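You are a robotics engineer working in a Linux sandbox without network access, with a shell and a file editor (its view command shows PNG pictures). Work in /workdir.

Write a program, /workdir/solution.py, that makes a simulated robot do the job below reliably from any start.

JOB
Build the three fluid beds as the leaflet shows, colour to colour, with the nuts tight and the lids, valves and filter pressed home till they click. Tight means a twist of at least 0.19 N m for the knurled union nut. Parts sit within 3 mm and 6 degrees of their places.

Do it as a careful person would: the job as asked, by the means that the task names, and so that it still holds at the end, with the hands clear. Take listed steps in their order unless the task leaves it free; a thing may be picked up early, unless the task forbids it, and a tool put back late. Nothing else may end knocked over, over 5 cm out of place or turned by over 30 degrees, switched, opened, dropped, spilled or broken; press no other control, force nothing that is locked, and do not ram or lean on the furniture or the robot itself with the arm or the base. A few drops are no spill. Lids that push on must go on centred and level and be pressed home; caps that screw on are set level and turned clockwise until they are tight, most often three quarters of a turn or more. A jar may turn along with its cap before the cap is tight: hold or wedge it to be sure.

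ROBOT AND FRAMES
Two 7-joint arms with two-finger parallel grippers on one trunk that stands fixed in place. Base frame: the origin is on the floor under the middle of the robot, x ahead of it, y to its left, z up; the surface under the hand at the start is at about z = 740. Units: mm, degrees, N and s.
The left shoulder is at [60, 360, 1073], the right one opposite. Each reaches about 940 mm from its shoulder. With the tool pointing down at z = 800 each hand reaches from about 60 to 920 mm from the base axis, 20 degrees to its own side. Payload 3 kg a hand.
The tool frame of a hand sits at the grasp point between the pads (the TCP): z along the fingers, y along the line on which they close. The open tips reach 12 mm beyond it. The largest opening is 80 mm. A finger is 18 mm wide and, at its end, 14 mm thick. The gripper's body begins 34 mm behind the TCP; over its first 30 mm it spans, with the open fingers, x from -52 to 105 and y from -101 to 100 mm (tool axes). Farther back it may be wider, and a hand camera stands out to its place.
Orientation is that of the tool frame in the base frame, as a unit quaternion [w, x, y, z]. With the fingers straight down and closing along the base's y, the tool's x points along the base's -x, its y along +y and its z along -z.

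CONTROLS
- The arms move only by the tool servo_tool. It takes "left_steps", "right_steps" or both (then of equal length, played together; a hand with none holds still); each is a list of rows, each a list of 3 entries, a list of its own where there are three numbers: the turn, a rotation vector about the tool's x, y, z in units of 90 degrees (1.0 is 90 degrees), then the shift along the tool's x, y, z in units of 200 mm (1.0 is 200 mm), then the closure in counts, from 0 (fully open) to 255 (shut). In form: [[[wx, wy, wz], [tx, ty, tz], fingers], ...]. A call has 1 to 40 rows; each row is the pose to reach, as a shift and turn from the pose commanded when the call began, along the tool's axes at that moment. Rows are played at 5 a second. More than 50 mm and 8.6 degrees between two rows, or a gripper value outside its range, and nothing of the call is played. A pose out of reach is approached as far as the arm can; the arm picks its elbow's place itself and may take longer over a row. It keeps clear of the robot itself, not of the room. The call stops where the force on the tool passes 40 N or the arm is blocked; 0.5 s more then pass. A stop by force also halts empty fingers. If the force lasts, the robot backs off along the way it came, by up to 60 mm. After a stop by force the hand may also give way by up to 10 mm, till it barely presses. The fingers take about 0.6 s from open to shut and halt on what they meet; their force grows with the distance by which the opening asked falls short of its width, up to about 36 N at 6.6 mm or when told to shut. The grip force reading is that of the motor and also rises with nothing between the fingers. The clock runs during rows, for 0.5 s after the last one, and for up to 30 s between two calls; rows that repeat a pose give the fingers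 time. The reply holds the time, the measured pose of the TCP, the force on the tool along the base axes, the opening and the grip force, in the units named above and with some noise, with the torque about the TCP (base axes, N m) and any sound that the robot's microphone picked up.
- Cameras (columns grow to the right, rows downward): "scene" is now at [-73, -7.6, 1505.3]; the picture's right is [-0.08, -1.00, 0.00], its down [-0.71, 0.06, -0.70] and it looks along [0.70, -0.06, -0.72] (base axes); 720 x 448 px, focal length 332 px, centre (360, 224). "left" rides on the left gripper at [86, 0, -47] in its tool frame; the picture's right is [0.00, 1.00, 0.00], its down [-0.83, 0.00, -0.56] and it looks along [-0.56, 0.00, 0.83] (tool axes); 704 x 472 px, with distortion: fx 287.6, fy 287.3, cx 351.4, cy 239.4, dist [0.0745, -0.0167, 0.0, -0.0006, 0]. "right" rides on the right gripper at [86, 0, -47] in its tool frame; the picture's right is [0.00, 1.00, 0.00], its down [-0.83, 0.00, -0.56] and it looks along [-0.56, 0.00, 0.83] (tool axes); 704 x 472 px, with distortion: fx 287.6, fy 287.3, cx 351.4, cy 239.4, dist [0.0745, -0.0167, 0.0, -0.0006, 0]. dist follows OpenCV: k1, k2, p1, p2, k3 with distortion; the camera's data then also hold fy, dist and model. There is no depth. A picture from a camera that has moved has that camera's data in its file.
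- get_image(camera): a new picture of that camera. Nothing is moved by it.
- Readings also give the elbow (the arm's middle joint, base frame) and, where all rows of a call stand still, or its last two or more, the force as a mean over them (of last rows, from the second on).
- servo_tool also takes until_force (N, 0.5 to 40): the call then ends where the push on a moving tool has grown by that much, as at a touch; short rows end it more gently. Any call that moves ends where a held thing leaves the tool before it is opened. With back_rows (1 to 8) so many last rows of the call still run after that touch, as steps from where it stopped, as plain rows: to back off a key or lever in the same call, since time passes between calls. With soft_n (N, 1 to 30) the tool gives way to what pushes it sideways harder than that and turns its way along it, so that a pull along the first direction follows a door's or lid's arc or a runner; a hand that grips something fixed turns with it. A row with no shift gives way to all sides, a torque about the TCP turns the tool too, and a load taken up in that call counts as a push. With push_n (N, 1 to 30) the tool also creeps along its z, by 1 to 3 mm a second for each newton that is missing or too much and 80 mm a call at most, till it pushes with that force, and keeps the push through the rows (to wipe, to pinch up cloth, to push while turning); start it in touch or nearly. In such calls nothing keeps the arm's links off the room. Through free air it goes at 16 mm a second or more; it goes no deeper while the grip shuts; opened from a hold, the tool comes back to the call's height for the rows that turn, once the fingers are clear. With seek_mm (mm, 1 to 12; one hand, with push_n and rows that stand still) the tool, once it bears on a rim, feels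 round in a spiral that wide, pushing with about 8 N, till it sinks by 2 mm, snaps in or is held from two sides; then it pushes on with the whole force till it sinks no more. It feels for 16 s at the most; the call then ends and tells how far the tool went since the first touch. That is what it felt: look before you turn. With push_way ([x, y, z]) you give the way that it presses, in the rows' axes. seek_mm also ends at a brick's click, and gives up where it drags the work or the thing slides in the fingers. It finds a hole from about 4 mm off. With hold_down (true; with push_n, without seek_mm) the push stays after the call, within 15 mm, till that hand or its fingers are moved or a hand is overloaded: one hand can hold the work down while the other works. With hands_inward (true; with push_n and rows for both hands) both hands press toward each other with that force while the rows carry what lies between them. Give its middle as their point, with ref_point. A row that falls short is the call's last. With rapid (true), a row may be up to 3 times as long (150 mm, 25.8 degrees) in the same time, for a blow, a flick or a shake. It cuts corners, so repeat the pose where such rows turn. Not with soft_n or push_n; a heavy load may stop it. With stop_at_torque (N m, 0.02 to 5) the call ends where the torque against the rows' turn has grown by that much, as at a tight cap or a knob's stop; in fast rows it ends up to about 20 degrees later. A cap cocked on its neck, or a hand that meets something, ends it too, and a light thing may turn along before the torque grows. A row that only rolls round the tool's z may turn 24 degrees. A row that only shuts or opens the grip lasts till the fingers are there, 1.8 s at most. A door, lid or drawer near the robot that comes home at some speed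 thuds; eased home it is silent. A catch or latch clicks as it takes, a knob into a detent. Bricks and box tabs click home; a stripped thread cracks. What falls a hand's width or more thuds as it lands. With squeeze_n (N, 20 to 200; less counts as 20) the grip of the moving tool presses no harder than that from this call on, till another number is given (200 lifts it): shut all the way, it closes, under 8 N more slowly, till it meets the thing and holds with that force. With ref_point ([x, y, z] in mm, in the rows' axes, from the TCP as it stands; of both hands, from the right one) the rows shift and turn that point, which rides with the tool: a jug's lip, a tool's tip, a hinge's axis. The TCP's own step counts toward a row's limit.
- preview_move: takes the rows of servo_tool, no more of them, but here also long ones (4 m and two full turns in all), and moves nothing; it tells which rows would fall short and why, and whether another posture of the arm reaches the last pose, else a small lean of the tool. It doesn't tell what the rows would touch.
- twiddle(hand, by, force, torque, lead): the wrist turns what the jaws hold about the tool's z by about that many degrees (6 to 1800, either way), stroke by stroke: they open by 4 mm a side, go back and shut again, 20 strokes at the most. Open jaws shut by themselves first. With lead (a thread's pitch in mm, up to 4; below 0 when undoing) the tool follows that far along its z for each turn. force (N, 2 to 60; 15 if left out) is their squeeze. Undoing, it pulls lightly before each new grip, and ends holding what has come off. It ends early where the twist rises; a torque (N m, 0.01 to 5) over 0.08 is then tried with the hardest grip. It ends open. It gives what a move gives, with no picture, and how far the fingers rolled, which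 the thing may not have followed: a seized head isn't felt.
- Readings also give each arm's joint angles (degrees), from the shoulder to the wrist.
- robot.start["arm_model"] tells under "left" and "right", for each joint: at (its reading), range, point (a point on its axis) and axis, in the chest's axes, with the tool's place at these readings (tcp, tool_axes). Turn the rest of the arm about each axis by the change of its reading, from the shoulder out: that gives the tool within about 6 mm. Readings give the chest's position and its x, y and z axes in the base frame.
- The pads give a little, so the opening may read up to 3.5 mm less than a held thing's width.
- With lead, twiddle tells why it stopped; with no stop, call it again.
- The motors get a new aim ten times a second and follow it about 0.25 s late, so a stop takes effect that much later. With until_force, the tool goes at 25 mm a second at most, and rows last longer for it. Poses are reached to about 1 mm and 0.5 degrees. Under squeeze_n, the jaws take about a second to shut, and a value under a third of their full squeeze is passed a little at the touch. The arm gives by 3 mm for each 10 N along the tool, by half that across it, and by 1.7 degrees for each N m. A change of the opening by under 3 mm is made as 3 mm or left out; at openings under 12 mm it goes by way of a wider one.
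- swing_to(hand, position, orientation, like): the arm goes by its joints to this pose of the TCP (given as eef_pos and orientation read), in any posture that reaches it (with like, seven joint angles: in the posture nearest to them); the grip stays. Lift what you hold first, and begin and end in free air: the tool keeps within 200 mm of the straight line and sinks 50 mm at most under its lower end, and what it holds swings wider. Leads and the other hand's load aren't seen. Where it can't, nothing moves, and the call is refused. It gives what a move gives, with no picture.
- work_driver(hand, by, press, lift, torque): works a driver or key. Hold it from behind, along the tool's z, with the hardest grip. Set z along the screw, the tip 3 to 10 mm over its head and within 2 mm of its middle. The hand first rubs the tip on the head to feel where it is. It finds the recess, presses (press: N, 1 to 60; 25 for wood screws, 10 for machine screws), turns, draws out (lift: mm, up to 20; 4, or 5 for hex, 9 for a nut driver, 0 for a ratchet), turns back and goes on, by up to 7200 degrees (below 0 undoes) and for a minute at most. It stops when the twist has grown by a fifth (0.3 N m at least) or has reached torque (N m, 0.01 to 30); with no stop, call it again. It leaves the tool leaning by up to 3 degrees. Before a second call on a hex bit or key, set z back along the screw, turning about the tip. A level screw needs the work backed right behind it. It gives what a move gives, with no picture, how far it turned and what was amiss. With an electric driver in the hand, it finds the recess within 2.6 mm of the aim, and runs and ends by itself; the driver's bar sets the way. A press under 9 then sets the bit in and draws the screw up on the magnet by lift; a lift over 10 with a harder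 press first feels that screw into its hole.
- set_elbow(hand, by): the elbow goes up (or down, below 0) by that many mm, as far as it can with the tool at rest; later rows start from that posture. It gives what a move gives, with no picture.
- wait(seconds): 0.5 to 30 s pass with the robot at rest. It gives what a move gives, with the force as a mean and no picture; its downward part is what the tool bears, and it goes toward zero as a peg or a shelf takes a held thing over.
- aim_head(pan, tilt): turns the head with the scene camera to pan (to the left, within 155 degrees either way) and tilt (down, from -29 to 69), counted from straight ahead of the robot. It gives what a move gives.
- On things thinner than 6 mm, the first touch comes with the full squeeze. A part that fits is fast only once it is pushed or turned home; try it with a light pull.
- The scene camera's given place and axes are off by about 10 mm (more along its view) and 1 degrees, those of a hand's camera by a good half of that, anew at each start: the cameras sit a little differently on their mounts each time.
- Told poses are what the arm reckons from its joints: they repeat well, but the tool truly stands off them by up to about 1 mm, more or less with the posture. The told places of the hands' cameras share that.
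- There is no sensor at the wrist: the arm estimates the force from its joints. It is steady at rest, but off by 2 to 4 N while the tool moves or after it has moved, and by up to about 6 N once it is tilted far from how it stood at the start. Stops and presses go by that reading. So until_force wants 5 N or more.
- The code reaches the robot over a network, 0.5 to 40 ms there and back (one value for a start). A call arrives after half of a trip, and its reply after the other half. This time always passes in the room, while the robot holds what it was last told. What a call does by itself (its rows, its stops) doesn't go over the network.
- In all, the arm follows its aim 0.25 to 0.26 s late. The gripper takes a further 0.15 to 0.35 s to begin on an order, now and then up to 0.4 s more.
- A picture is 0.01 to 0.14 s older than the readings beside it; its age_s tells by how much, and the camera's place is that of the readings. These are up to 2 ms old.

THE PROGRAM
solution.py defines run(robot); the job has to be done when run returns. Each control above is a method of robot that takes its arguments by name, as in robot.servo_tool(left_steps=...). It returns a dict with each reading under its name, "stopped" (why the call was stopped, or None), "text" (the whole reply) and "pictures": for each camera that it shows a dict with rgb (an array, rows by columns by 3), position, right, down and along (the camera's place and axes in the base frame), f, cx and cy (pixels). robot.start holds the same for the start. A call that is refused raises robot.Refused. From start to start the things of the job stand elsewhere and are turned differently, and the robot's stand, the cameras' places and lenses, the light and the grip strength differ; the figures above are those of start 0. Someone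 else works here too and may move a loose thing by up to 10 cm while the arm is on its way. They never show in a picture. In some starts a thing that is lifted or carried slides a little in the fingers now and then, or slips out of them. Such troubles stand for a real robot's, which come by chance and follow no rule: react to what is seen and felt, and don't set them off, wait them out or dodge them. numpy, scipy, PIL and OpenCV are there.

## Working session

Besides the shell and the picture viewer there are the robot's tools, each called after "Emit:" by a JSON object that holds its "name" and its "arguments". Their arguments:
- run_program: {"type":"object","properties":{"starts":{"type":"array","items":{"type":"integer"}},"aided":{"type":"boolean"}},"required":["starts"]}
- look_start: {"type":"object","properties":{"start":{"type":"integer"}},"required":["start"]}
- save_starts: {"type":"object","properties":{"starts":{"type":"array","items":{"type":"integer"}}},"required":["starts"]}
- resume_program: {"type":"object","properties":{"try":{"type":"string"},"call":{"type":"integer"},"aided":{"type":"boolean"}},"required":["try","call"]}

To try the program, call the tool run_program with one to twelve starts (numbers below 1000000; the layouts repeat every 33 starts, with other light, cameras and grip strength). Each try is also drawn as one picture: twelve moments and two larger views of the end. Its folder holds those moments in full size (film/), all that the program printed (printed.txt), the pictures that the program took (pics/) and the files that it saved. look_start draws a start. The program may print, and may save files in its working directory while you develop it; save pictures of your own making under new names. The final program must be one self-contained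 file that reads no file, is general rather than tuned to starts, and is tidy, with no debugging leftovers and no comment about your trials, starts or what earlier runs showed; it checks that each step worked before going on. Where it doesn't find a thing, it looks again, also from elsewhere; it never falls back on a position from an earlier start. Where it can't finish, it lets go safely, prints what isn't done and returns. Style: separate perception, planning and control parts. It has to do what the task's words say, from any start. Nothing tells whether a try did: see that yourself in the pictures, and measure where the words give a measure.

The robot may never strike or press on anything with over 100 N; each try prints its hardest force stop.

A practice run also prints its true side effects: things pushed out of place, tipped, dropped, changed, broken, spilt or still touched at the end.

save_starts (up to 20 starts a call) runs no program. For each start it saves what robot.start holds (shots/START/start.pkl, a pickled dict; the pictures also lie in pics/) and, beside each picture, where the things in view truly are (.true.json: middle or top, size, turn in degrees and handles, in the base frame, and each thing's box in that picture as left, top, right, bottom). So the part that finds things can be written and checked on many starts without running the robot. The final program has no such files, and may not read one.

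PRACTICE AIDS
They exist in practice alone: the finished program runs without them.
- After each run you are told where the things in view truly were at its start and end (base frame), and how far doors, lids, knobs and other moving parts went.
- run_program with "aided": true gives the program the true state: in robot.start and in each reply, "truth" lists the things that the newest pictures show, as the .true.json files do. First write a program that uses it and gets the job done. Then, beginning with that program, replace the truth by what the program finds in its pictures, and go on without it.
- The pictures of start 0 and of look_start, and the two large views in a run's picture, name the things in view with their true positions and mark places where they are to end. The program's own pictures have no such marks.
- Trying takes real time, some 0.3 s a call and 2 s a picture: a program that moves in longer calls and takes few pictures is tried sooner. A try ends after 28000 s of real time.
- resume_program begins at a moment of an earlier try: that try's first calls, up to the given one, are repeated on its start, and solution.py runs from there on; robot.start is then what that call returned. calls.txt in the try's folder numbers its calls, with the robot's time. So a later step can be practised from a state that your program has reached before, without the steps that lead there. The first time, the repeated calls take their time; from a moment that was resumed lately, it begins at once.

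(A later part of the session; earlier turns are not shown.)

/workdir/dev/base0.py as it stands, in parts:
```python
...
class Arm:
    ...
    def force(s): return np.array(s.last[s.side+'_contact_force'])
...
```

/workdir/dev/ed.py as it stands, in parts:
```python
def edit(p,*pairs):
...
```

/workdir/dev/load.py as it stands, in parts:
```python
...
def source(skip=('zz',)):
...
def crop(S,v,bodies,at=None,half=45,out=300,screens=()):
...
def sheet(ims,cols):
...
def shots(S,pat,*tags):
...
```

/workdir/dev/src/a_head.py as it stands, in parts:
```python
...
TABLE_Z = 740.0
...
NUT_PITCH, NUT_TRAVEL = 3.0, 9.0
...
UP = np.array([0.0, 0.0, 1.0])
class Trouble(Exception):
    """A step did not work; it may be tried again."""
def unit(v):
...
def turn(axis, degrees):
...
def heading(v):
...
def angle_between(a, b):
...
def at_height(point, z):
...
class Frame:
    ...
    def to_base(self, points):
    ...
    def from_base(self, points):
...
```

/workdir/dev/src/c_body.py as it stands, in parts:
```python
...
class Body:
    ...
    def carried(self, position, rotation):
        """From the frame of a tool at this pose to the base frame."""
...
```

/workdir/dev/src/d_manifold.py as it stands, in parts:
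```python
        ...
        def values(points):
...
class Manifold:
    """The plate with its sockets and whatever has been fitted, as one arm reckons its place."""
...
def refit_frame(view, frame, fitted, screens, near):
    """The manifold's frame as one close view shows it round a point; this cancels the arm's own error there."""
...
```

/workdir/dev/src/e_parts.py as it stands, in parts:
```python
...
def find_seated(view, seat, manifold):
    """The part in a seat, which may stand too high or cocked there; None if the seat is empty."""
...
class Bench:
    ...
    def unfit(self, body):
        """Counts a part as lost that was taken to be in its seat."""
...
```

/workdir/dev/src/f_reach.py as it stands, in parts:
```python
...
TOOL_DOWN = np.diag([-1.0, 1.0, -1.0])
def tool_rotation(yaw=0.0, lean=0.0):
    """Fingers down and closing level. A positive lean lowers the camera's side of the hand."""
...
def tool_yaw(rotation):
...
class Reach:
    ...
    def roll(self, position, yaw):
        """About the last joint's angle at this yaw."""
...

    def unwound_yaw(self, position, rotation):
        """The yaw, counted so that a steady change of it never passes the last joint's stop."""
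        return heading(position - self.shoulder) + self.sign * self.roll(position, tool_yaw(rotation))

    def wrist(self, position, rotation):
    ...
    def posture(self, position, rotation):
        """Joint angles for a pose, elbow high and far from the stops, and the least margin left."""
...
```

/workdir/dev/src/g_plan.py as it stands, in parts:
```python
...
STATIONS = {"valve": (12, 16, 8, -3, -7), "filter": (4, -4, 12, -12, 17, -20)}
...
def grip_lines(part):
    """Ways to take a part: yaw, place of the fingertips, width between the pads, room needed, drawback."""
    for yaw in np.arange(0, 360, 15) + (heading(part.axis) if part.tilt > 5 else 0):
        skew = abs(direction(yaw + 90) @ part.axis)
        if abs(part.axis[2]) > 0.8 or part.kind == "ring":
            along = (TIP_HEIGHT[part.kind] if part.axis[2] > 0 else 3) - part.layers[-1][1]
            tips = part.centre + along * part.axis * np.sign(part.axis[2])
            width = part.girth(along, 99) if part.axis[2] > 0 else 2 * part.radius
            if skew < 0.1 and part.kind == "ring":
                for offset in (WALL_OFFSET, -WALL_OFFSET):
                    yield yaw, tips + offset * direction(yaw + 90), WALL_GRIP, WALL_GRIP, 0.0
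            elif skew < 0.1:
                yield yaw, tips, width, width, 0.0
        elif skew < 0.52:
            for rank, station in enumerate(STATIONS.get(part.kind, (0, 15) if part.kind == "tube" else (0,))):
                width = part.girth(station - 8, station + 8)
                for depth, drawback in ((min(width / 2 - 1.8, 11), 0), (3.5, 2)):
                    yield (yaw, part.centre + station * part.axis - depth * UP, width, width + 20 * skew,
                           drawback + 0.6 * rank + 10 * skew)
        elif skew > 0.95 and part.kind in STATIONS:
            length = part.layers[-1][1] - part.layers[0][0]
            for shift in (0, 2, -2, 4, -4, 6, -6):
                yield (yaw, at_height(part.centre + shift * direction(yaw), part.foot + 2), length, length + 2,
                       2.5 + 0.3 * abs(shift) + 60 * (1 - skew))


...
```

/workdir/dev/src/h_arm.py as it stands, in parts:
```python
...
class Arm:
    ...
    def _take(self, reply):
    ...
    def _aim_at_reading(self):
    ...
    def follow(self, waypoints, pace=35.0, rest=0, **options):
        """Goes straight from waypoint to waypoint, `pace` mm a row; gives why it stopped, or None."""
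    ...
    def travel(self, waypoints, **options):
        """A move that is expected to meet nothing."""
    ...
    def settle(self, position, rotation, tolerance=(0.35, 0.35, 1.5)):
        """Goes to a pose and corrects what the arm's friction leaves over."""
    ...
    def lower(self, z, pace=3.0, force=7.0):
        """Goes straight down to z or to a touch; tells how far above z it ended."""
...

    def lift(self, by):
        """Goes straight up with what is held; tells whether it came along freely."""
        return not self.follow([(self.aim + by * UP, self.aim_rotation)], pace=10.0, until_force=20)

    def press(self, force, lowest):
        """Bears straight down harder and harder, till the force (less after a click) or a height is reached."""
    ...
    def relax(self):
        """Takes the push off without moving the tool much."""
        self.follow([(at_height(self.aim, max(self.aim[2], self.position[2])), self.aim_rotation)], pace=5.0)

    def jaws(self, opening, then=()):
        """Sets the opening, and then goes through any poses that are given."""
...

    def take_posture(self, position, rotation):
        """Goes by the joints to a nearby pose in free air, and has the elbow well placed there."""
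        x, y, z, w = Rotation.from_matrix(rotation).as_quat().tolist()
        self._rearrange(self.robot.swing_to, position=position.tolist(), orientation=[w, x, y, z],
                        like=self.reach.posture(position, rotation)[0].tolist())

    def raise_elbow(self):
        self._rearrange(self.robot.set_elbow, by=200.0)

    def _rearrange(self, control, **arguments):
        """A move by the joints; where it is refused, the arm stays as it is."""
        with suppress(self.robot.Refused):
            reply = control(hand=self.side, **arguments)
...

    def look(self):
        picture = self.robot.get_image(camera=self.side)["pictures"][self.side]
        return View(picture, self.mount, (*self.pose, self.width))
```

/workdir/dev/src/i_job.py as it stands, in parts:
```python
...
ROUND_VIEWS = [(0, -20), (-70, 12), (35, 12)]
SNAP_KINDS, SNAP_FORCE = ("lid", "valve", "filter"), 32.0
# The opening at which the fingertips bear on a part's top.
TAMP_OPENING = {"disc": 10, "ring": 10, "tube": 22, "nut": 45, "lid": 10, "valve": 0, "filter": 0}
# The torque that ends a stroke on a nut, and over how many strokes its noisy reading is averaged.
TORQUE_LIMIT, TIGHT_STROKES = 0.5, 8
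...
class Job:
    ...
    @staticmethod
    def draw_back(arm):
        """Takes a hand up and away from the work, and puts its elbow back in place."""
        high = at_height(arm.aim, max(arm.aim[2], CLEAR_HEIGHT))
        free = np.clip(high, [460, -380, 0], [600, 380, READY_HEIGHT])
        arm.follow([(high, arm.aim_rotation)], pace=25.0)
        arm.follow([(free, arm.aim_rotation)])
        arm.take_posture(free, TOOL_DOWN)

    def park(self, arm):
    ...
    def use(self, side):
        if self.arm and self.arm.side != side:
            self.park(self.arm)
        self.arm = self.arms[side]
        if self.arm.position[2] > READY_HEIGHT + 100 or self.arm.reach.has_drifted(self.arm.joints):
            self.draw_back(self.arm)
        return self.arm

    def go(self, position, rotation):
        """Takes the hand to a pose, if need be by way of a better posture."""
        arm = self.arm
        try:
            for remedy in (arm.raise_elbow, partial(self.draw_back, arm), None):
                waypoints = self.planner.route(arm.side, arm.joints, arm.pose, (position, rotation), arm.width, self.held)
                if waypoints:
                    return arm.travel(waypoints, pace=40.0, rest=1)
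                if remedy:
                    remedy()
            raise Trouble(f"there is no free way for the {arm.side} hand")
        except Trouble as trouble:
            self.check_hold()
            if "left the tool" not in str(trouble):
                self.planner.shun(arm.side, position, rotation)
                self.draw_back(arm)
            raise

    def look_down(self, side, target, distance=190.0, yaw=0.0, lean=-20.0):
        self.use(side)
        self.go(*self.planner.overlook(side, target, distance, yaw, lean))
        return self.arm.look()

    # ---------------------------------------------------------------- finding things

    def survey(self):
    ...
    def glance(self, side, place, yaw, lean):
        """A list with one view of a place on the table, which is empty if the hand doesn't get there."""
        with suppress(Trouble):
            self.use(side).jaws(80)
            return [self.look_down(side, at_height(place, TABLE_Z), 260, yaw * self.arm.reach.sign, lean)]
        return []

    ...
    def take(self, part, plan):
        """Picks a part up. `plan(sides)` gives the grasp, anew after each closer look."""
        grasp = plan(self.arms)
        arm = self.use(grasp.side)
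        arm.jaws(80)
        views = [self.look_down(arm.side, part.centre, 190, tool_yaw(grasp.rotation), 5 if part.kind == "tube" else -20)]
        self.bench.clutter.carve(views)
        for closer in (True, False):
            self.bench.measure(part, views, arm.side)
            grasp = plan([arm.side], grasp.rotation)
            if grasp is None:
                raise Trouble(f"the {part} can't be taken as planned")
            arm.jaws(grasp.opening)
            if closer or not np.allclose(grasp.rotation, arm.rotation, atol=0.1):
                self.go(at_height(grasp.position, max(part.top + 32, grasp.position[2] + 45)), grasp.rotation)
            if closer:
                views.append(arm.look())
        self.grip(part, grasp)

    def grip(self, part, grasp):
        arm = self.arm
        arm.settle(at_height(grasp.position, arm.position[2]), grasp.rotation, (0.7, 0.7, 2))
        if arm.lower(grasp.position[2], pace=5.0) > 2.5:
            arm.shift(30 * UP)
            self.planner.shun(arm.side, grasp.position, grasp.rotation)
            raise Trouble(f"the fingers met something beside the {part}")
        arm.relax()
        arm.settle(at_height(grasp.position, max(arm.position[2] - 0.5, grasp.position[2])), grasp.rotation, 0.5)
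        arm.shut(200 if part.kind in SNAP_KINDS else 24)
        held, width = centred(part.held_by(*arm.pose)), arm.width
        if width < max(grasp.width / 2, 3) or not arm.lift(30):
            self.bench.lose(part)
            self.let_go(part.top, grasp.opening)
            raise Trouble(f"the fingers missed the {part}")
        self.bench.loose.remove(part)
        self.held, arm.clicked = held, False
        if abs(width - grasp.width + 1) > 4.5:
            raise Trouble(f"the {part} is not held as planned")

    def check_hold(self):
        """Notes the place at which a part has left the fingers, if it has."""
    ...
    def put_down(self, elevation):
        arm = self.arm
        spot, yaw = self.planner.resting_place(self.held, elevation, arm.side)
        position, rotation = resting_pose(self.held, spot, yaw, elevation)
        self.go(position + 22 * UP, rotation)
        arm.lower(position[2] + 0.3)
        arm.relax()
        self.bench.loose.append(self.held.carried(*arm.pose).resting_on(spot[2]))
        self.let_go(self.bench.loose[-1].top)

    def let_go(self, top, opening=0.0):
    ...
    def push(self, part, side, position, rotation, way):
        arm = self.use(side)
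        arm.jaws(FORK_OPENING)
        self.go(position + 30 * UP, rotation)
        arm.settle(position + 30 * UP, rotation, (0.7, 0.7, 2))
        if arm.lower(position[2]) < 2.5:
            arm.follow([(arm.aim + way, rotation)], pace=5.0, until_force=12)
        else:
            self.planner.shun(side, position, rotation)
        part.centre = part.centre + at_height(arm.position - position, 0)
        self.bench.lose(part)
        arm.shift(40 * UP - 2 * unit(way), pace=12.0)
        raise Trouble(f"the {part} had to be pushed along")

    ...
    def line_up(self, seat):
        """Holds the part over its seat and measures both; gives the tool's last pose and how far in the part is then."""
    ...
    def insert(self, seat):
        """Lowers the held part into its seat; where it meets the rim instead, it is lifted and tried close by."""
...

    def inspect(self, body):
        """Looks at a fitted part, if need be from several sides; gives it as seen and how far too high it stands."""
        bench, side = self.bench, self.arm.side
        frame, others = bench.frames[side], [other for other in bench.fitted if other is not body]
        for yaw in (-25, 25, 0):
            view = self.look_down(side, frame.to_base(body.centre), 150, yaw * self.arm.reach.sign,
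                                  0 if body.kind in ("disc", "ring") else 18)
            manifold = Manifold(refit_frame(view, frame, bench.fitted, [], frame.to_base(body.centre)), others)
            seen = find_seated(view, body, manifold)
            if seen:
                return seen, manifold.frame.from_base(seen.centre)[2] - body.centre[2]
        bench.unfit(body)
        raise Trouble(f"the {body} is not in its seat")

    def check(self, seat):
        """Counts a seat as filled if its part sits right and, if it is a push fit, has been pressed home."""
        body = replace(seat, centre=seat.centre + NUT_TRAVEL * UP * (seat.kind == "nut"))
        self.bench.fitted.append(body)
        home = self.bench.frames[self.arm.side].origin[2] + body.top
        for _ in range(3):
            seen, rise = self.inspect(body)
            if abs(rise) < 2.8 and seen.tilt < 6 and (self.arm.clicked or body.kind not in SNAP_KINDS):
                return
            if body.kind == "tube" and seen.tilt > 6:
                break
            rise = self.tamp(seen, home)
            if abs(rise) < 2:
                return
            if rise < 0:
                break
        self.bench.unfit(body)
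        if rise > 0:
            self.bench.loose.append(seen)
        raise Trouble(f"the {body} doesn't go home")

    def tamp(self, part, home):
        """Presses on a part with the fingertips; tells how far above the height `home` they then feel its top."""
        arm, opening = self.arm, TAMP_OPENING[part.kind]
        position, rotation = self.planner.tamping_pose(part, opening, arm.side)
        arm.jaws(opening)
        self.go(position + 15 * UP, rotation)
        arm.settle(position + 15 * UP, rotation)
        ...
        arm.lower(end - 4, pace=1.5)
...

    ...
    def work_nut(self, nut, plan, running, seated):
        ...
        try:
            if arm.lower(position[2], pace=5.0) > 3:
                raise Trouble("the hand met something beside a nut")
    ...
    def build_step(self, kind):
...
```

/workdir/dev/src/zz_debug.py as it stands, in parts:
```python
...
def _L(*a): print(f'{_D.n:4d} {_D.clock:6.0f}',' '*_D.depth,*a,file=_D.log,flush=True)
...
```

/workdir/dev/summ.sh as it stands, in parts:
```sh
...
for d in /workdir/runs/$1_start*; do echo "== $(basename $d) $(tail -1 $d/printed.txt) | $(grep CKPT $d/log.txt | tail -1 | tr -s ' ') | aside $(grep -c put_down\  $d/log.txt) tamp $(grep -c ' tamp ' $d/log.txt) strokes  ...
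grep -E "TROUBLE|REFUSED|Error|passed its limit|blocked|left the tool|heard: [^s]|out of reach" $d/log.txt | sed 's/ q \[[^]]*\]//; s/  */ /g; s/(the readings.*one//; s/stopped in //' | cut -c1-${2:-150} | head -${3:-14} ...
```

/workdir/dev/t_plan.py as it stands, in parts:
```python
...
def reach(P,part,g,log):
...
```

```bash
cd /workdir/dev; python - <<'EOF'
from ed import edit
edit('h_arm.py',('''    def lift(self, by):''','''    def descend(self, z, pace=5.0):
        """Goes down where the way should be free; tells whether it was. Only a touch that is felt twice counts."""
        return any(self.lower(z, pace) < 2.5 for _ in range(2))

    def lift(self, by):'''),
('''        """Takes the push off without moving the tool much."""
        self.follow([(at_height(self.aim, max(self.aim[2], self.position[2])), self.aim_rotation)], pace=5.0)
''','''        """Takes a downward push off without moving the tool much."""
        if self.force[2] > 5 and self.aim[2] < self.position[2]:
            self.follow([(at_height(self.aim, self.position[2]), self.aim_rotation)], pace=5.0)
'''),
(('''    def take_posture(self''','''    def look(self'''),'''    def take_posture(self, position, rotation):
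        """Goes by the joints to a pose in free air, with the elbow well placed; if that is refused, it stays."""
        x, y, z, w = Rotation.from_matrix(rotation).as_quat().tolist()
        with suppress(self.robot.Refused):
            reply = self.robot.swing_to(hand=self.side, position=position.tolist(), orientation=[w, x, y, z],
                                        like=self.reach.posture(position, rotation)[0].tolist())
            self._take(reply)
            self._aim_at_reading()
            if reply["stopped"]:
                raise Trouble(f"the {self.side} arm was stopped: {reply['stopped']}")

'''))
edit('f_reach.py',('''    def unwound_yaw(self, position, rotation):
        """The yaw, counted so that a steady change of it never passes the last joint's stop."""
        return heading(position - self.shoulder) + self.sign * self.roll(position, tool_yaw(rotation))
''','''    def yaw(self, position, roll):
        return heading(position - self.shoulder) + self.sign * roll

    def unwound_yaw(self, position, rotation):
        """The yaw, counted so that a steady change of it never passes the last joint's stop."""
        return self.yaw(position, self.roll(position, tool_yaw(rotation)))
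'''))
edit('i_job.py',('''    def draw_back(arm):''','''    def draw_back(arm, roll=0.0):'''),
('''        arm.take_posture(free, TOOL_DOWN)
''','''        arm.take_posture(free, tool_rotation(arm.reach.yaw(free, roll)))
'''),
(('''        arm = self.arm
        try:
            for remedy''','''        except Trouble as trouble:
            self.check_hold()'''),'''        arm = self.arm

        def route():
            return self.planner.route(arm.side, arm.joints, arm.pose, (position, rotation), arm.width, self.held)

        try:
            if not (waypoints := route()):
                self.draw_back(arm, arm.reach.roll(position, tool_yaw(rotation)))
                waypoints = route()
            if not waypoints:
                raise Trouble(f"there is no free way for the {arm.side} hand")
            arm.travel(waypoints, pace=40.0, rest=1)
'''),
('''distance, yaw, lean))
        return self.arm.look()

    # ---''','''distance, yaw, lean))
        self.arm.jaws(80)
        return self.arm.look()

    # ---'''),
('''            self.use(side).jaws(80)
            return [self.look_down(side, at_height(place, TABLE_Z), 260, yaw * self.arm.reach.sign, lean)]''','''            return [self.look_down(side, at_height(place, TABLE_Z), 260, yaw * self.arms[side].reach.sign, lean)]'''),
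('''        arm = self.use(grasp.side)
        arm.jaws(80)
''','''        arm = self.use(grasp.side)
'''),
('''        if arm.lower(grasp.position[2], pace=5.0) > 2.5:''','''        if not arm.descend(grasp.position[2]):'''),
('''        arm.lower(position[2] + 0.3)
''','''        arm.descend(position[2] + 0.3, pace=3.0)
'''),
('''        if arm.lower(position[2]) < 2.5:''','''        if arm.descend(position[2], pace=3.0):'''),
('''            if arm.lower(position[2], pace=5.0) > 3:''','''            if not arm.descend(position[2]):'''),
('''        for _ in range(3):
            seen, rise = self.inspect(body)
            if abs(rise) < 2.8 and seen.tilt < 6 and (self.arm.clicked or body.kind not in SNAP_KINDS):
                return
            if body.kind == "tube" and seen.tilt > 6:
                break
            rise = self.tamp(seen, home)
            if abs(rise) < 2:
                return
            if rise < 0:
                break
''','''        felt_home = False
        for _ in range(5):
            seen, rise = self.inspect(body)
            if abs(rise) < 2.8 and seen.tilt < 6 and (felt_home or self.arm.clicked or body.kind not in SNAP_KINDS):
                return
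            if body.kind == "tube" and seen.tilt > 6:
                break
            rise = self.tamp(seen, home)
            if abs(rise) < 2 and felt_home:
                return
            felt_home = abs(rise) < 2
            if rise < -2:
                break
'''))
EOF
cat ed.py; sed -n '/def take_posture/,$p' src/h_arm.py; sed -n '/    def go/,/def look_down/p' src/i_job.py
cat > /tmp/t2.py <<'EOF'
import sys; sys.path.insert(0,'/workdir/dev')
from load import *
for f in sorted(glob.glob('/workdir/runs/029_start9/v*.pkl'))[-6:]:
    r=pickle.load(open(f,'rb')); print(f[-9:],[(t['centre'],t['tilt']) for t in r['truth'] if t['name']=='needle valve'])
EOF
python /tmp/t2.py
```

```text
def edit(p,*pairs):
    s=open('/workdir/dev/src/'+p).read()
    for a,b in pairs:
        if isinstance(a,tuple):
            i=s.index(a[0]); j=s.index(a[1],i) if a[1] else len(s); s=s[:i]+b+s[j:]
        else:
            assert s.count(a)==1,(p,a,s.count(a)); s=s.replace(a,b)
    open('/workdir/dev/src/'+p,'w').write(s)
    def take_posture(self, position, rotation):
        """Goes by the joints to a pose in free air, with the elbow well placed; if that is refused, it stays."""
        x, y, z, w = Rotation.from_matrix(rotation).as_quat().tolist()
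        with suppress(self.robot.Refused):
            reply = self.robot.swing_to(hand=self.side, position=position.tolist(), orientation=[w, x, y, z],
                                        like=self.reach.posture(position, rotation)[0].tolist())
            self._take(reply)
            self._aim_at_reading()
            if reply["stopped"]:
                raise Trouble(f"the {self.side} arm was stopped: {reply['stopped']}")

    def look(self):
        picture = self.robot.get_image(camera=self.side)["pictures"][self.side]
        return View(picture, self.mount, (*self.pose, self.width))
    def go(self, position, rotation):
        """Takes the hand to a pose, if need be by way of a better posture."""
        arm = self.arm

        def route():
            return self.planner.route(arm.side, arm.joints, arm.pose, (position, rotation), arm.width, self.held)

        try:
            if not (waypoints := route()):
                self.draw_back(arm, arm.reach.roll(position, tool_yaw(rotation)))
                waypoints = route()
            if not waypoints:
                raise Trouble(f"there is no free way for the {arm.side} hand")
            arm.travel(waypoints, pace=40.0, rest=1)
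        except Trouble as trouble:
            self.check_hold()
            if "left the tool" not in str(trouble):
                self.planner.shun(arm.side, position, rotation)
                self.draw_back(arm)
            raise

    def look_down(self, side, target, distance=190.0, yaw=0.0, lean=-20.0):
v1540.pkl [([613.0, 35.0, 777.0], 0), ([613.0, 130.0, 777.0], 1)]
v1557.pkl [([613.0, 35.0, 777.0], 0), ([613.0, 130.0, 777.0], 1)]
v1574.pkl [([613.0, 35.0, 777.0], 0), ([613.0, 130.0, 777.0], 1)]
v1577.pkl [([613.0, 35.0, 777.0], 0), ([613.0, 130.0, 777.0], 1)]
v1586.pkl [([613.0, 35.0, 777.0], 0), ([613.0, 130.0, 777.0], 1)]
v1600.pkl [([613.0, 35.0, 777.0], 0), ([613.0, 130.0, 777.0], 1)]
```

```bash
cd /workdir/dev; python - <<'EOF'
from ed import edit
edit('i_job.py',('''        felt_home = False
        for _ in range(5):
''','''        felt_home = False
        for remaining in range(4, -1, -1):
'''),('''            if abs(rise) < 2 and felt_home:''','''            if abs(rise) < 2 and (felt_home or not remaining):'''))
EOF
cat > /tmp/t2.py <<'EOF'
import sys; sys.path.insert(0,'/workdir/dev')
from load import *
S=source(); ims=[]
for r in list(shots(S,'029_start9','inspect','line_up'))[-2:]:
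    v=r['view']; b=[f for f in r['fitted'] if f.kind=='valve'][-1]; fr=S.refit_frame(v,r['frame'],r['fitted'],[],r['frame'].to_base(b.centre))
    s=S.find_seated(v,b,S.Manifold(fr,[f for f in r['fitted'] if f is not b])); print(s and (fr.from_base(s.centre),s.tilt))
    ims.append(crop(S,v,[S.replace(b,centre=fr.to_base(b.centre))],half=25,out=400))
sheet(ims,2)
EOF
rm -f /tmp/m.png; timeout 200 python /tmp/t2.py; ./build.sh dbg CAP=110 MAXT=25
```

```text
(array([-63.99, -95.02,   9.58]), 5.745839703934305)
(array([-63.95, -95.03,   9.63]), 14.335171798123037)
2550 lines
```

View /tmp/m.png

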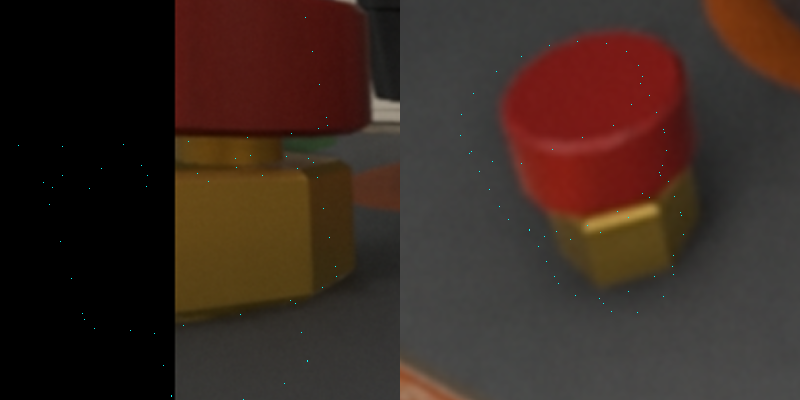

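```bash
cd /workdir/dev; for k in disc ring tube nut lid valve filter; do echo -n "$k: "; cat ../runs/02[689]_*/log.txt | grep -E "seen [a-z]* ?$k " | sed -E 's/.* t([0-9]+) h.*/\1/' | sort -n | uniq -c | awk '{printf "%s:%s ",$2,$1}'; echo; done; sed -n '/^def best_fit/,/^class Clutter/p' src/e_parts.py
```

```text
disc: 1:36 2:14 3:1 
ring: 0:4 1:21 2:11 3:8 4:3 5:2 7:2 
tube: 0:34 1:10 
nut: 0:14 1:37 2:34 3:8 4:1 
lid: 0:22 1:15 2:1 
valve: 0:1 1:5 2:12 3:7 4:1 5:4 7:1 12:2 
filter: 1:2 2:7 3:1 
def best_fit(view, guesses, screens, slack):
    """Fits guesses at a part's pose to one close view, in favour of the first; None if the part isn't there."""
    fits = []
    for guess in guesses:
        body, clarity, misses = fit_body([view], guess, screens, slack, (8, 6, 4, 3, 2, 2))
        match, on_edges = mean_match([view], body, screens)[0], np.mean((clarity > 0) & (misses < 1))
        if on_edges > 0.35 and on_edges + match > 0.74:
            favour = 1.12 if guess is guesses[0] else 1.0
            fits.append((body, favour * np.mean(clarity * np.exp(-misses ** 2)) * (match + 0.5)))
    return max(fits, key=merit_of, default=(None, 0))[0]


def find_held(view, held, pose):
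    """How a part sits in the tool's frame, and whether it has slid or swung there."""
    pads, slides = np.array([0.0, 0.0, 6.0]), grid_points(range(-8, 9, 2), [0], range(-4, 19, 2))
    guesses = []
    for swing in range(-40, 41, 10):
        pivot = turn([0, 1, 0], swing)
        swung = held.carried(pads - pivot @ pads, pivot)
        match = colour_match(view, swung.carried(*pose), [], slides @ pose[1].T)[0]
        match -= 0.005 * np.linalg.norm(slides, axis=1)
        guesses.append((match.max(), replace(swung, centre=swung.centre + slides[match.argmax()])))
    sight = unit(held.centre - CAMERA_PLACE)
    guesses = [held] + [replace(body, centre=body.centre + depth * sight) for depth in (-4, 0, 4)
                        for _, body in sorted(guesses, key=lambda guess: -guess[0])[:3]]
    seen = best_fit(view, [body.carried(*pose) for body in guesses], [], (1.0, 1.0, 3.0))
    if seen is None:
        return held, False
    seen = seen.held_by(*pose)
    seen.axis = centred(seen).axis
    depth = (seen.centre - held.centre) @ sight
    slid = np.linalg.norm((seen.centre - held.centre - depth * sight)[::2]) > 4 or angle_between(seen.axis, held.axis) > 11
    if not slid:  # One picture tells little of the depth and the swing, so changes in them count for less.
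        seen.centre += ((0.25 if held.kind == "valve" else 0.5) * np.clip(depth, -3, 3) - depth) * sight
        seen.axis = unit(seen.axis + 4 * held.axis)
    return seen, slid


def find_seated(view, seat, manifold):
    """The part in a seat, which may stand too high or cocked there; None if the seat is empty."""
    place = manifold.frame.to_base(seat.centre)
    if seat.kind == "ring":  # A socket's rim looks much like a ring, but doesn't hide the disc's edge.
        edge = circle(place - 4 * UP, 19.5, 60)[0]
        dark = view.lookup(likeness(view, "black"), view.project(edge[unhidden(view, edge, [manifold])]))
        if dark.sum() <= 0.7 * len(dark):
            return None
    guesses = [replace(seat, centre=place + rise * UP) for rise in (0, 3, 6, 9, 12, 16, 20)]
    return best_fit(view, guesses, [manifold], (0.1, 5.0, 3.0))


def find_rack(views, manifold):
    """The valve rack, told from the table's wood by its row of holes; None if it isn't there."""
    frame = Frame(at_height(manifold.frame.origin, manifold.table + RACK_HEIGHT), manifold.frame.yaw)
    pattern = np.array([[0, y, 0] for y in RACK_HOLE_Y])
    for span, cell, yaws in ((360, 2.5, np.arange(-90, 90, 3)), (5, 0.5, np.arange(-3, 3.1, 0.25))):
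        patch = Map(frame.origin - span - 90, frame.origin + span + 90, max(cell, 1.0))
        _, blue, light = patch.blend(views, frame.origin[2], hues, manifold)
        size = round(10 / patch.cell)
        rim = cv2.circle(np.zeros((2 * size + 1,) * 2, np.uint8), (size, size), size, 1)
        holes = np.clip(cv2.erode(light, rim) - light, 0, 0.5) * (cv2.dilate(blue, rim) < 0.12)
        holes = cv2.GaussianBlur(holes, (0, 0), 3 / patch.cell)

        def score(origins, rotation):
            return holes[patch.index(origins + pattern @ rotation.T)].mean(1)

        frame, merit = best_frame(score, frame.origin, (span, span), cell, frame.yaw + yaws)
    return Block(frame, RACK_X, RACK_Y) if merit > 0.15 else None


class Clutter:
```

```bash
cd /workdir/dev; python - <<'EOF'
from ed import edit
edit('i_job.py',(('''    def inspect(self, body):''','''    def tamp(self'''),'''    def inspect(self, body):
        """Looks at a fitted part, in doubt from several sides; gives it as seen and how far too high it stands."""
        bench, side, sightings = self.bench, self.arm.side, []
        frame, others = bench.frames[side], [other for other in bench.fitted if other is not body]
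        place = frame.to_base(body.centre)
        for yaw in (-25, 25, 0):
            lean = 0 if body.kind in ("disc", "ring") else 18
            view = self.look_down(side, place, 150, yaw * self.arm.reach.sign, lean)
            manifold = Manifold(refit_frame(view, frame, bench.fitted, [], place), others)
            if seen := find_seated(view, body, manifold):
                sightings.append((manifold.frame.from_base(seen.centre), seen.axis))
                centre, axis = np.median(sightings, 0)
                if angle_between(unit(axis), UP) < 4 and abs(centre[2] - body.centre[2]) < 2:
                    break
        if not sightings:
            bench.unfit(body)
            raise Trouble(f"the {body} is not in its seat")
        return replace(body, centre=frame.to_base(centre), axis=unit(axis)), centre[2] - body.centre[2]

    def check(self, seat):
        """Counts a seat as filled once its part sits right and, if it is a push fit, has been pressed home."""
        body = replace(seat, centre=seat.centre + NUT_TRAVEL * UP * (seat.kind == "nut"))
        self.bench.fitted.append(body)
        home, felt_home = self.bench.frames[self.arm.side].origin[2] + body.top, False
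        for remaining in range(4, -1, -1):
            seen, rise = self.inspect(body)
            if abs(rise) < 2.8 and seen.tilt < 5.5 and (felt_home or self.arm.clicked or body.kind not in SNAP_KINDS):
                return
            if body.kind in TALL_KINDS and seen.tilt >= 5.5:
                break
            rise = self.tamp(seen, home)
            if abs(rise) < 2 and (felt_home or not remaining):
                return
            felt_home = abs(rise) < 2
            if rise < -2:
                break
        self.bench.unfit(body)
        if rise > -2:
            self.bench.loose.append(seen)
        raise Trouble(f"the {body} doesn't sit right")

'''),
('''SNAP_KINDS, SNAP_FORCE = ("lid", "valve", "filter"), 32.0
''','''SNAP_KINDS, SNAP_FORCE = ("lid", "valve", "filter"), 32.0
# Pressing doesn't right these parts when they lean in their seats: they are taken out and fitted anew.
TALL_KINDS = ("tube", "valve", "filter")
'''))
edit('h_arm.py',('pace=10.0, until_force=20)','pace=10.0, until_force=32)'))
edit('g_plan.py',('''            elif skew < 0.1:
                yield yaw, tips, width, width, 0.0''','''            elif skew < 0.1:
                yield yaw, tips, width, width, 0.0
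            elif skew < 0.35 and part.kind != "ring":
                yield yaw, tips, width, width + 30 * skew, 10 * skew'''))
EOF
cat > x_recheck.py <<'EOF'

def _recheck(j):
    for a in j.arms.values(): a._take(j.robot.start); a._aim_at_reading(); a.opening=a.width; a.clicked=False
    j.bench.unfit(j.bench.fitted[-1])
_build=Job.build
def _build2(j): _recheck(j); _build(j)
Job.build=_build2
EOF
./build.sh dbg CAP=30 MAXT=8 RESUME=/workdir/runs/029_start9/ck1571.pkl UNTIL=valve EXTRA=x_recheck.py
```

```text
2565 lines
```

Emit:
{"name": "resume_program", "arguments": {"try": "029_start9", "call": 1571, "aided": true}}

```text
start 9: the program ran to its end; ended at 2670 s after 0 calls; force stops 1, the hardest at 40 N; side effects: none; picture: runs/030_start9/film.png
truly, at the start (base frame, mm): porous disc middle [426.0, 239.0, 745.0], turned 43.0 degrees; sealing ring middle [533.0, 104.0, 744.0], turned 104.0 degrees; powder tube middle [647.0, -246.0, 771.0], turned -47.0 degrees; porous disc middle [677.0, 466.0, 745.0], turned -91.0 degrees; sealing ring middle [789.0, 122.0, 744.0], turned -140.0 degrees; powder tube middle [903.0, -304.0, 771.0], turned -169.0 degrees; porous disc middle [517.0, 196.0, 745.0], turned 150.0 degrees; sealing ring middle [757.0, 354.0, 744.0], turned -160.0 degrees; powder tube middle [452.0, -114.0, 771.0], turned 102.0 degrees; knurled union nut middle [491.0, 20.0, 749.0], turned -102.0 degrees; dust lid middle [922.0, 291.0, 747.0], turned 129.0 degrees; needle valve middle [720.0, 259.0, 748.0], turned 32.0 degrees; knurled union nut middle [687.0, -404.0, 749.0], turned -5.0 degrees; dust lid middle [644.0, 264.0, 747.0], turned 61.0 degrees; needle valve middle [842.0, 28.0, 748.0], turned -26.0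 degrees; knurled union nut middle [808.0, -373.0, 749.0], turned -35.0 degrees
truly, at the end (base frame, mm): porous disc middle [676.0, 130.0, 776.0], turned 73.0 degrees; sealing ring middle [677.0, -60.0, 785.0], turned 136.0 degrees; powder tube middle [677.0, 130.0, 820.0], turned -78.0 degrees; porous disc middle [677.0, -61.0, 776.0], turned -80.0 degrees; sealing ring middle [677.0, 36.0, 785.0], turned -126.0 degrees; powder tube middle [677.0, 35.0, 820.0], turned 100.0 degrees; porous disc middle [677.0, 35.0, 776.0], turned -167.0 degrees; sealing ring middle [677.0, 130.0, 785.0], turned -144.0 degrees; powder tube middle [677.0, -61.0, 820.0], turned 48.0 degrees; knurled union nut middle [677.0, 130.0, 792.0], turned -87.0 degrees; dust lid middle [677.0, 130.0, 847.0], turned -157.0 degrees; needle valve middle [614.0, 35.0, 777.0], turned -165.0 degrees; knurled union nut middle [677.0, -60.0, 792.0], turned 27.0 degrees; dust lid middle [677.0, 35.0, 847.0], turned 91.0 degrees; needle valve middle [623.0, 132.0, 776.0], turned 89.0 degrees; knurled union nut middle [677.0, 35.0, 792.0], turned -14.0 degrees
^^^^^^^^^
  File "solution.py", line 1819, in travel
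    stopped = self.follow(waypoints, **options)
  File "solution.py", line 1811, in follow
    stopped = self._play(rows[:count], **options)
  File "solution.py", line 1793, in _play
    reply = self.robot.servo_tool(**{self.side + "_steps": steps}, **options)
  File "solution.py", line 2451, in f
    if _tm.time()-_D.t0>_CAP*60: raise SystemError('time cap')
                                 ^^^^^^^^^^^^^^^^^^^^^^^^^^^^^
SystemError: time cap

real 0 cpu 0
```

```bash
cd /workdir/dev; cat > x_lean.py <<'EOF'

def _build2(j):
    j.survey()
    j.bench.fitted+=[replace(s) for s in j.bench.seats if s.kind not in STATIONS]; j.tight=[b for b in j.bench.fitted if b.kind=='nut']
    for k in STATIONS: j.build_step(k)
Job.build=_build2
_ins=Job.insert; _done=[]
def _ins2(j,seat):
    if seat in _done: return _ins(j,seat)
    _done.append(seat); n=len(_done); arm=j.arm
    position,rotation,depth=j.line_up(seat); arm.settle(position+(depth+3)*UP,rotation)
    arm.lower(position[2]+depth-(3.5,3.5,1,3.5)[n-1],pace=2.0)
    pivot=j.bench.frames[arm.side].to_base(at_height(seat.centre,-1)); T=turn(([1,0,0],[0.5,1,0],[1,1,0],[1,0.3,0])[n-1],(11,12,5,10)[n-1])
    arm.follow([(pivot+T@(arm.aim-pivot),T@arm.aim_rotation)],pace=2.0,rest=1)
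    if n in(2,4): arm.press(28,position[2]-3)
    if n==1: arm.press(10,position[2]-3)
    _L('INJECT',n); j.let_go(j.held.carried(*arm.pose).top); j.check(seat); j.bench.fitted.pop()
Job.insert=_ins2
EOF
./build.sh dbg CAP=30 MAXT=14 EXTRA=x_lean.py
```

```text
2576 lines
```

Emit:
{"name": "run_program", "arguments": {"starts": [14,15], "aided": true}}

```text
start 14: the program ran to its end; ended at 1768 s after 713 calls; force stops 0; side effects: none; picture: runs/031_start14/film.png
truly, at the start (base frame, mm): porous disc middle [673.0, 283.0, 745.0], turned 85.0 degrees; sealing ring middle [701.0, 180.0, 744.0], turned -150.0 degrees; powder tube middle [490.0, -261.0, 771.0], turned 28.0 degrees; porous disc middle [478.0, 259.0, 745.0], turned 166.0 degrees; sealing ring middle [464.0, 338.0, 744.0], turned -102.0 degrees; powder tube middle [712.0, -268.0, 771.0], turned -84.0 degrees; porous disc middle [896.0, 333.0, 745.0], turned -98.0 degrees; sealing ring middle [637.0, 372.0, 744.0], turned 120.0 degrees; powder tube middle [786.0, -258.0, 771.0], turned 153.0 degrees; knurled union nut middle [516.0, -388.0, 749.0], turned 178.0 degrees; dust lid middle [913.0, 234.0, 747.0], turned 160.0 degrees; needle valve middle [682.0, -122.0, 748.0], turned -116.0 degrees; knurled union nut middle [477.0, -120.0, 749.0], turned 56.0 degrees; dust lid middle [393.0, 103.0, 747.0], turned -179.0 degrees; needle valve middle [629.0, 167.0, 748.0], turned -84.0 degrees; knurled union nut middle [573.0, -283.0, 749.0], turned 97.0 degrees
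truly, at the end (base frame, mm): porous disc middle [673.0, 283.0, 745.0], turned 85.0 degrees; sealing ring middle [701.0, 180.0, 744.0], turned -150.0 degrees; powder tube middle [490.0, -261.0, 771.0], turned 28.0 degrees; porous disc middle [478.0, 259.0, 745.0], turned 166.0 degrees; sealing ring middle [464.0, 338.0, 744.0], turned -102.0 degrees; powder tube middle [712.0, -268.0, 771.0], turned -84.0 degrees; porous disc middle [896.0, 333.0, 745.0], turned -98.0 degrees; sealing ring middle [637.0, 372.0, 744.0], turned 120.0 degrees; powder tube middle [786.0, -258.0, 771.0], turned 153.0 degrees; knurled union nut middle [516.0, -388.0, 749.0], turned 178.0 degrees; dust lid middle [913.0, 234.0, 747.0], turned 160.0 degrees; needle valve middle [563.0, -15.0, 777.0], turned 142.0 degrees; knurled union nut middle [479.0, -121.0, 749.0], turned 55.0 degrees; dust lid middle [393.0, 103.0, 747.0], turned -179.0 degrees; needle valve middle [563.0, 80.0, 777.0], turned 147.0 degrees; knurled union nut middle [573.0, -283.0, 749.0], turned 97.0 degrees
Trying again: the valve doesn't sit right.
Trying again: the valve doesn't sit right.
Trying again: the right arm was stopped: stopped in row 5 (right hand): the held thing left the tool; the commanded pose is now the measured one.
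Trying again: the valve can't be got hold of in the right way.
Trying again: the valve can't be got hold of in the right way.
Trying again: the valve can't be got hold of in the right way.
Trying again: the valve can't be got hold of in the right way.
^^^^^^^^^
  File "solution.py", line 1819, in travel
    stopped = self.follow(waypoints, **options)
  File "solution.py", line 1811, in follow
    stopped = self._play(rows[:count], **options)
  File "solution.py", line 1793, in _play
    reply = self.robot.servo_tool(**{self.side + "_steps": steps}, **options)
  File "solution.py", line 2451, in f
    if _tm.time()-_D.t0>_CAP*60: raise SystemError('time cap')
                                 ^^^^^^^^^^^^^^^^^^^^^^^^^^^^^
SystemError: time cap

real 1803 cpu 763

start 15: the program ran to its end; ended at 1751 s after 679 calls; force stops 0; side effects: none; picture: runs/031_start15/film.png
truly, at the start (base frame, mm): porous disc middle [476.0, 297.0, 745.0], turned -102.0 degrees; sealing ring middle [519.0, 73.0, 744.0], turned 75.0 degrees; powder tube middle [488.0, -84.0, 771.0], turned 141.0 degrees; porous disc middle [713.0, 281.0, 745.0], turned 165.0 degrees; sealing ring middle [693.0, 153.0, 744.0], turned 173.0 degrees; powder tube middle [823.0, -443.0, 771.0], turned 66.0 degrees; porous disc middle [561.0, 213.0, 745.0], turned 7.0 degrees; sealing ring middle [782.0, 146.0, 744.0], turned -62.0 degrees; powder tube middle [631.0, -229.0, 771.0], turned 120.0 degrees; knurled union nut middle [672.0, -360.0, 749.0], turned 161.0 degrees; dust lid middle [882.0, 186.0, 747.0], turned 91.0 degrees; needle valve middle [768.0, 69.0, 748.0], turned 28.0 degrees; knurled union nut middle [492.0, -169.0, 749.0], turned 91.0 degrees; dust lid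 middle [641.0, 430.0, 747.0], turned 52.0 degrees; needle valve middle [566.0, -221.0, 748.0], turned -178.0 degrees; knurled union nut middle [787.0, -354.0, 749.0], turned 180.0 degrees
truly, at the end (base frame, mm): porous disc middle [476.0, 297.0, 745.0], turned -102.0 degrees; sealing ring middle [519.0, 73.0, 744.0], turned 75.0 degrees; powder tube middle [488.0, -84.0, 771.0], turned 141.0 degrees; porous disc middle [713.0, 281.0, 745.0], turned 165.0 degrees; sealing ring middle [693.0, 153.0, 744.0], turned 173.0 degrees; powder tube middle [823.0, -443.0, 771.0], turned 66.0 degrees; porous disc middle [561.0, 213.0, 745.0], turned 7.0 degrees; sealing ring middle [782.0, 146.0, 744.0], turned -62.0 degrees; powder tube middle [631.0, -229.0, 771.0], turned 120.0 degrees; knurled union nut middle [672.0, -360.0, 749.0], turned 161.0 degrees; dust lid middle [882.0, 186.0, 747.0], turned 91.0 degrees; needle valve middle [563.0, 80.0, 777.0], turned 165.0 degrees; knurled union nut middle [492.0, -169.0, 749.0], turned 91.0 degrees; dust lid middle [641.0, 430.0, 747.0], turned 52.0 degrees; needle valve middle [387.0, -136.0, 748.0], turned 115.0 degrees; knurled union nut middle [787.0, -354.0, 749.0], turned 180.0 degrees
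Trying again: the valve doesn't sit right.
Trying again: the valve can't be got hold of in the right way.
Trying again: the valve can't be got hold of in the right way.
Trying again: the valve can't be got hold of in the right way.
Trying again: the fingers missed the valve.
Trying again: the fingers missed the valve.
1869, in jaws
    self._play([(*pose, min(opening, 80.0)) for pose in [here] + (list(then) or [here])])
    ~~~~~~~~~~^^^^^^^^^^^^^^^^^^^^^^^^^^^^^^^^^^^^^^^^^^^^^^^^^^^^^^^^^^^^^^^^^^^^^^^^^^^
  File "solution.py", line 1793, in _play
    reply = self.robot.servo_tool(**{self.side + "_steps": steps}, **options)
  File "solution.py", line 2451, in f
    if _tm.time()-_D.t0>_CAP*60: raise SystemError('time cap')
                                 ^^^^^^^^^^^^^^^^^^^^^^^^^^^^^
SystemError: time cap

real 1801 cpu 792
```

```bash
cd /workdir/dev; for s in 14 15; do echo == $s; grep -E "INJECT|seen |TROUBLE|held |snap|tamp| take .*t[0-9]" ../runs/031_start$s/log.txt | sed 's/  */ /g; s/err .*//; s/ q \[[^]]*\]//' | cut -c1-120 | head -48; done
```

```text
== 14
 68 83 take valve [628.6 165.9 746.1] t83 h94 
 76 119 held valve [-11.7 0. 6.9] t96 h-0 left yaw -84 lean 0 open 29
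 80 128 take valve [425.6 184.1 748.1] t83 h-0 
 93 150 held valve [ 3. -0. 17.1] t143 h-180 left yaw -2 lean -47 open 29
 104 164 INJECT 1
 113 175 seen valve [561.5 79.5 782.4] t3 h-91 rise 5.2 true [563.0, 77.0, 783.0] tilt 11 
 113 175 tamp valve [561.5 79.5 782.4] t3 h-91 795.2790133334536
 133 209 seen valve [561.5 79.5 781.2] t16 h-106 rise 3.9 true [562.0, 78.0, 782.0] tilt 9 
 133 209 TROUBLE the valve doesn't sit right
 133 209 take valve [561.5 79.5 781.2] t16 h-106 
 142 232 held valve [10.6 0. 15.6] t150 h-180 left yaw 22 lean 40 open 29
 146 240 take valve [385.5 205. 748.6] t80 h-0 
 156 255 held valve [ 2.9 0. 17.4] t143 h180 left yaw -1 lean -47 open 29
 173 276 . servo l 3 [555.8 79.7 791.3] F [ 1.5 1.7 21.9] Mz -0.04 w 16.8 heard: snap
 180 285 seen valve [561.5 79.5 777.6] t1 h157 rise 0.3 true [563.0, 80.0, 777.0] tilt 1 
 180 285 take valve [ 681.7 -123.3 745.7] t82 h64 
 197 322 held valve [-3. 0. 9.5] t101 h-78 right yaw -190 lean 20 open 50
 201 334 take valve [ 367.1 -136.1 747.4] t84 h30 
 211 350 held valve [ 3. 0. 16.5] t144 h180 right yaw 33 lean -47 open 29
 228 373 INJECT 2
 237 384 seen valve [562.3 -16.4 783.5] t12 h-90 rise 6.9 true [565.0, -17.0, 781.0] tilt 9 
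 237 384 TROUBLE the valve doesn't sit right
 237 384 take valve [562.3 -16.4 783.5] t12 h-90 
 246 406 held valve [11.9 -0. 15.4] t140 h180 right yaw 15 lean 40 open 29
 250 417 take valve [ 367.4 -136. 747.4] t83 h-30 
 261 434 held valve [ 3.2 0. 17.2] t144 h-180 right yaw -30 lean -47 open 29
 271 449 . servo r 4 [554.7 -16.1 792.1] F [-0.9 0.5 13.9] Mz -0.11 w 16.8 heard: snap
 282 463 seen valve [562.3 -16.3 776.7] t3 h-164 rise 0.1 true [563.0, -15.0, 777.0] tilt 2 
 282 463 take valve [ 735.1 -396.3 747.7] t88 h-147 
 291 493 held valve [-12. 0. 6.9] t97 h-0 right yaw 32 lean 0 open 29
 292 495 . servo r 40 [ 640.8 -376.5 776.3] F [2.8 0.4 0.5] Mz -0.04 w 0.0 STOP stopped in row 5 (right hand): the held 
 293 496 TROUBLE the right arm was stopped: stopped in row 5 (right hand): the held thing left the tool; the commanded p
 300 508 take valve [ 705.8 -394.9 748.2] t85 h-150 
 308 544 held valve [-12.4 0. 6.9] t97 h0 right yaw 30 lean 0 open 29
 313 559 take valve [ 365.8 -116.5 747.4] t83 h-0 
 325 601 held valve [12. -0. 6.4] t96 h180 right yaw 1 lean 0 open 29
 329 608 take valve [ 366. -116.2 747.4] t83 h0 
 340 645 held valve [12.2 -0. 6.7] t97 h-180 right yaw -3 lean 0 open 29
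 344 651 take valve [ 365.5 -116.9 747.4] t84 h0 
 357 694 held valve [12.6 -0. 6.6] t96 h-180 right yaw -1 lean 0 open 29
 361 701 take valve [ 365.2 -116.3 747.4] t84 h-0 
 371 742 held valve [12.3 -0. 6.7] t96 h-180 right yaw -2 lean 0 open 29
 375 748 take valve [ 365.2 -116.6 747.4] t84 h0 
 387 789 held valve [11.5 0. 6.4] t97 h-180 right yaw -6 lean 0 open 29
 391 795 TROUBLE the valve can't be got hold of in the right way
 391 795 take valve [ 365.8 -116.7 747.4] t83 h-0 
 401 832 held valve [12.3 -0. 6.5] t97 h-180 right yaw -4 lean 0 open 29
 405 838 take valve [ 365.9 -116.4 747.4] t84 h-0 
== 15
 68 82 take valve [768.1 68.3 748.3] t90 h-86 
 81 126 held valve [-0.5 0. 6. ] t96 h-90 left yaw 3 lean 0 open 50
 85 136 take valve [428.7 126. 748.5] t84 h-60 
 95 152 held valve [ 3.1 -0. 17.3] t144 h180 left yaw -61 lean -47 open 29
 107 168 INJECT 1
 116 179 seen valve [562.8 79.7 785. ] t3 h-90 rise 7.3 true [563.0, 77.0, 783.0] tilt 11 
 116 179 tamp valve [562.8 79.7 785. ] t3 h-90 795.6663155525358
 141 218 seen valve [562.8 79.6 782.6] t16 h-109 rise 4.9 true [562.0, 78.0, 782.0] tilt 8 
 141 218 TROUBLE the valve doesn't sit right
 141 218 take valve [562.8 79.6 782.6] t16 h-109 
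 150 241 held valve [12.7 -0. 15.3] t140 h180 left yaw 0 lean 40 open 29
 154 250 take valve [427.2 124.6 748.5] t83 h30 
 163 263 held valve [ 2.8 -0. 17. ] t143 h180 left yaw 26 lean -47 open 29
 171 274 . servo l 4 [554.7 80.3 791.8] F [-2.8 -0.3 13.6] Mz 0.3 w 16.6 heard: snap
 182 288 seen valve [562.8 79.7 777.7] t2 h157 rise 0.0 true [563.0, 80.0, 777.0] tilt 0 
 182 288 take valve [ 566.4 -222. 748.2] t83 h68 
 200 325 held valve [-1.6 -0. 10.9] t67 h180 right yaw 66 lean 30 open 26
 204 338 take valve [ 405.9 -114.6 748.6] t84 h-30 
 215 376 held valve [ 7.6 -0. 6.7] t97 h-180 right yaw -30 lean 0 open 29
 219 383 take valve [ 385.9 -134.8 748.6] t83 h-0 
 233 425 held valve [11.7 -0. 6.7] t97 h180 right yaw -1 lean 0 open 29
 237 431 take valve [ 387.6 -136.4 748.7] t83 h-0 
 247 465 held valve [11.9 -0. 6.4] t97 h-180 right yaw -1 lean 0 open 29
 251 472 take valve [ 387.3 -135.9 748.7] t83 h-0 
 262 508 held valve [11.4 0. 7.1] t97 h-180 right yaw -1 lean 0 open 29
 266 514 take valve [ 387.5 -136.1 748.7] t83 h0 
 276 549 held valve [12. 0. 6.6] t96 h180 right yaw -1 lean 0 open 29
 280 555 TROUBLE the valve can't be got hold of in the right way
 280 555 take valve [ 387.9 -136. 748.7] t83 h-0 
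 292 591 held valve [11.7 0. 7.3] t97 h180 right yaw -2 lean 0 open 29
 296 598 take valve [ 387.7 -135.8 748.7] t83 h-0 
 308 635 held valve [11.8 0. 6.2] t96 h180 right yaw -2 lean 0 open 29
 312 642 take valve [ 387.7 -136.1 748.7] t83 h-0 
 323 681 held valve [11.6 0. 6.9] t96 h180 right yaw -2 lean 0 open 29
 327 687 take valve [ 387.3 -135.7 748.7] t83 h-0 
 336 726 held valve [12. 0. 6.5] t96 h-180 right yaw -2 lean 0 open 29
 340 732 take valve [ 387.3 -135.8 748.7] t83 h-0 
 349 768 held valve [12.2 0. 6.6] t97 h180 right yaw -1 lean 0 open 29
 353 774 take valve [ 387.5 -135.8 748.7] t83 h-0 
 366 814 held valve [12. 0. 6.8] t96 h-180 right yaw -2 lean 0 open 29
 370 820 TROUBLE the valve can't be got hold of in the right way
 370 820 take valve [ 387.3 -136. 748.7] t83 h0 
 380 855 held valve [11.5 0. 6.3] t96 h180 right yaw -2 lean 0 open 29
 385 861 take valve [ 387.1 -135.6 748.7] t83 h0 
 395 896 held valve [11.5 -0. 6.5] t96 h180 right yaw -1 lean 0 open 29
 399 902 take valve [ 387. -135.6 748.7] t83 h0 
 410 939 held valve [11.7 -0. 6.9] t96 h-180 right yaw -1 lean 0 open 29
 414 945 take valve [ 387.3 -135.6 748.6] t83 h-0 
```

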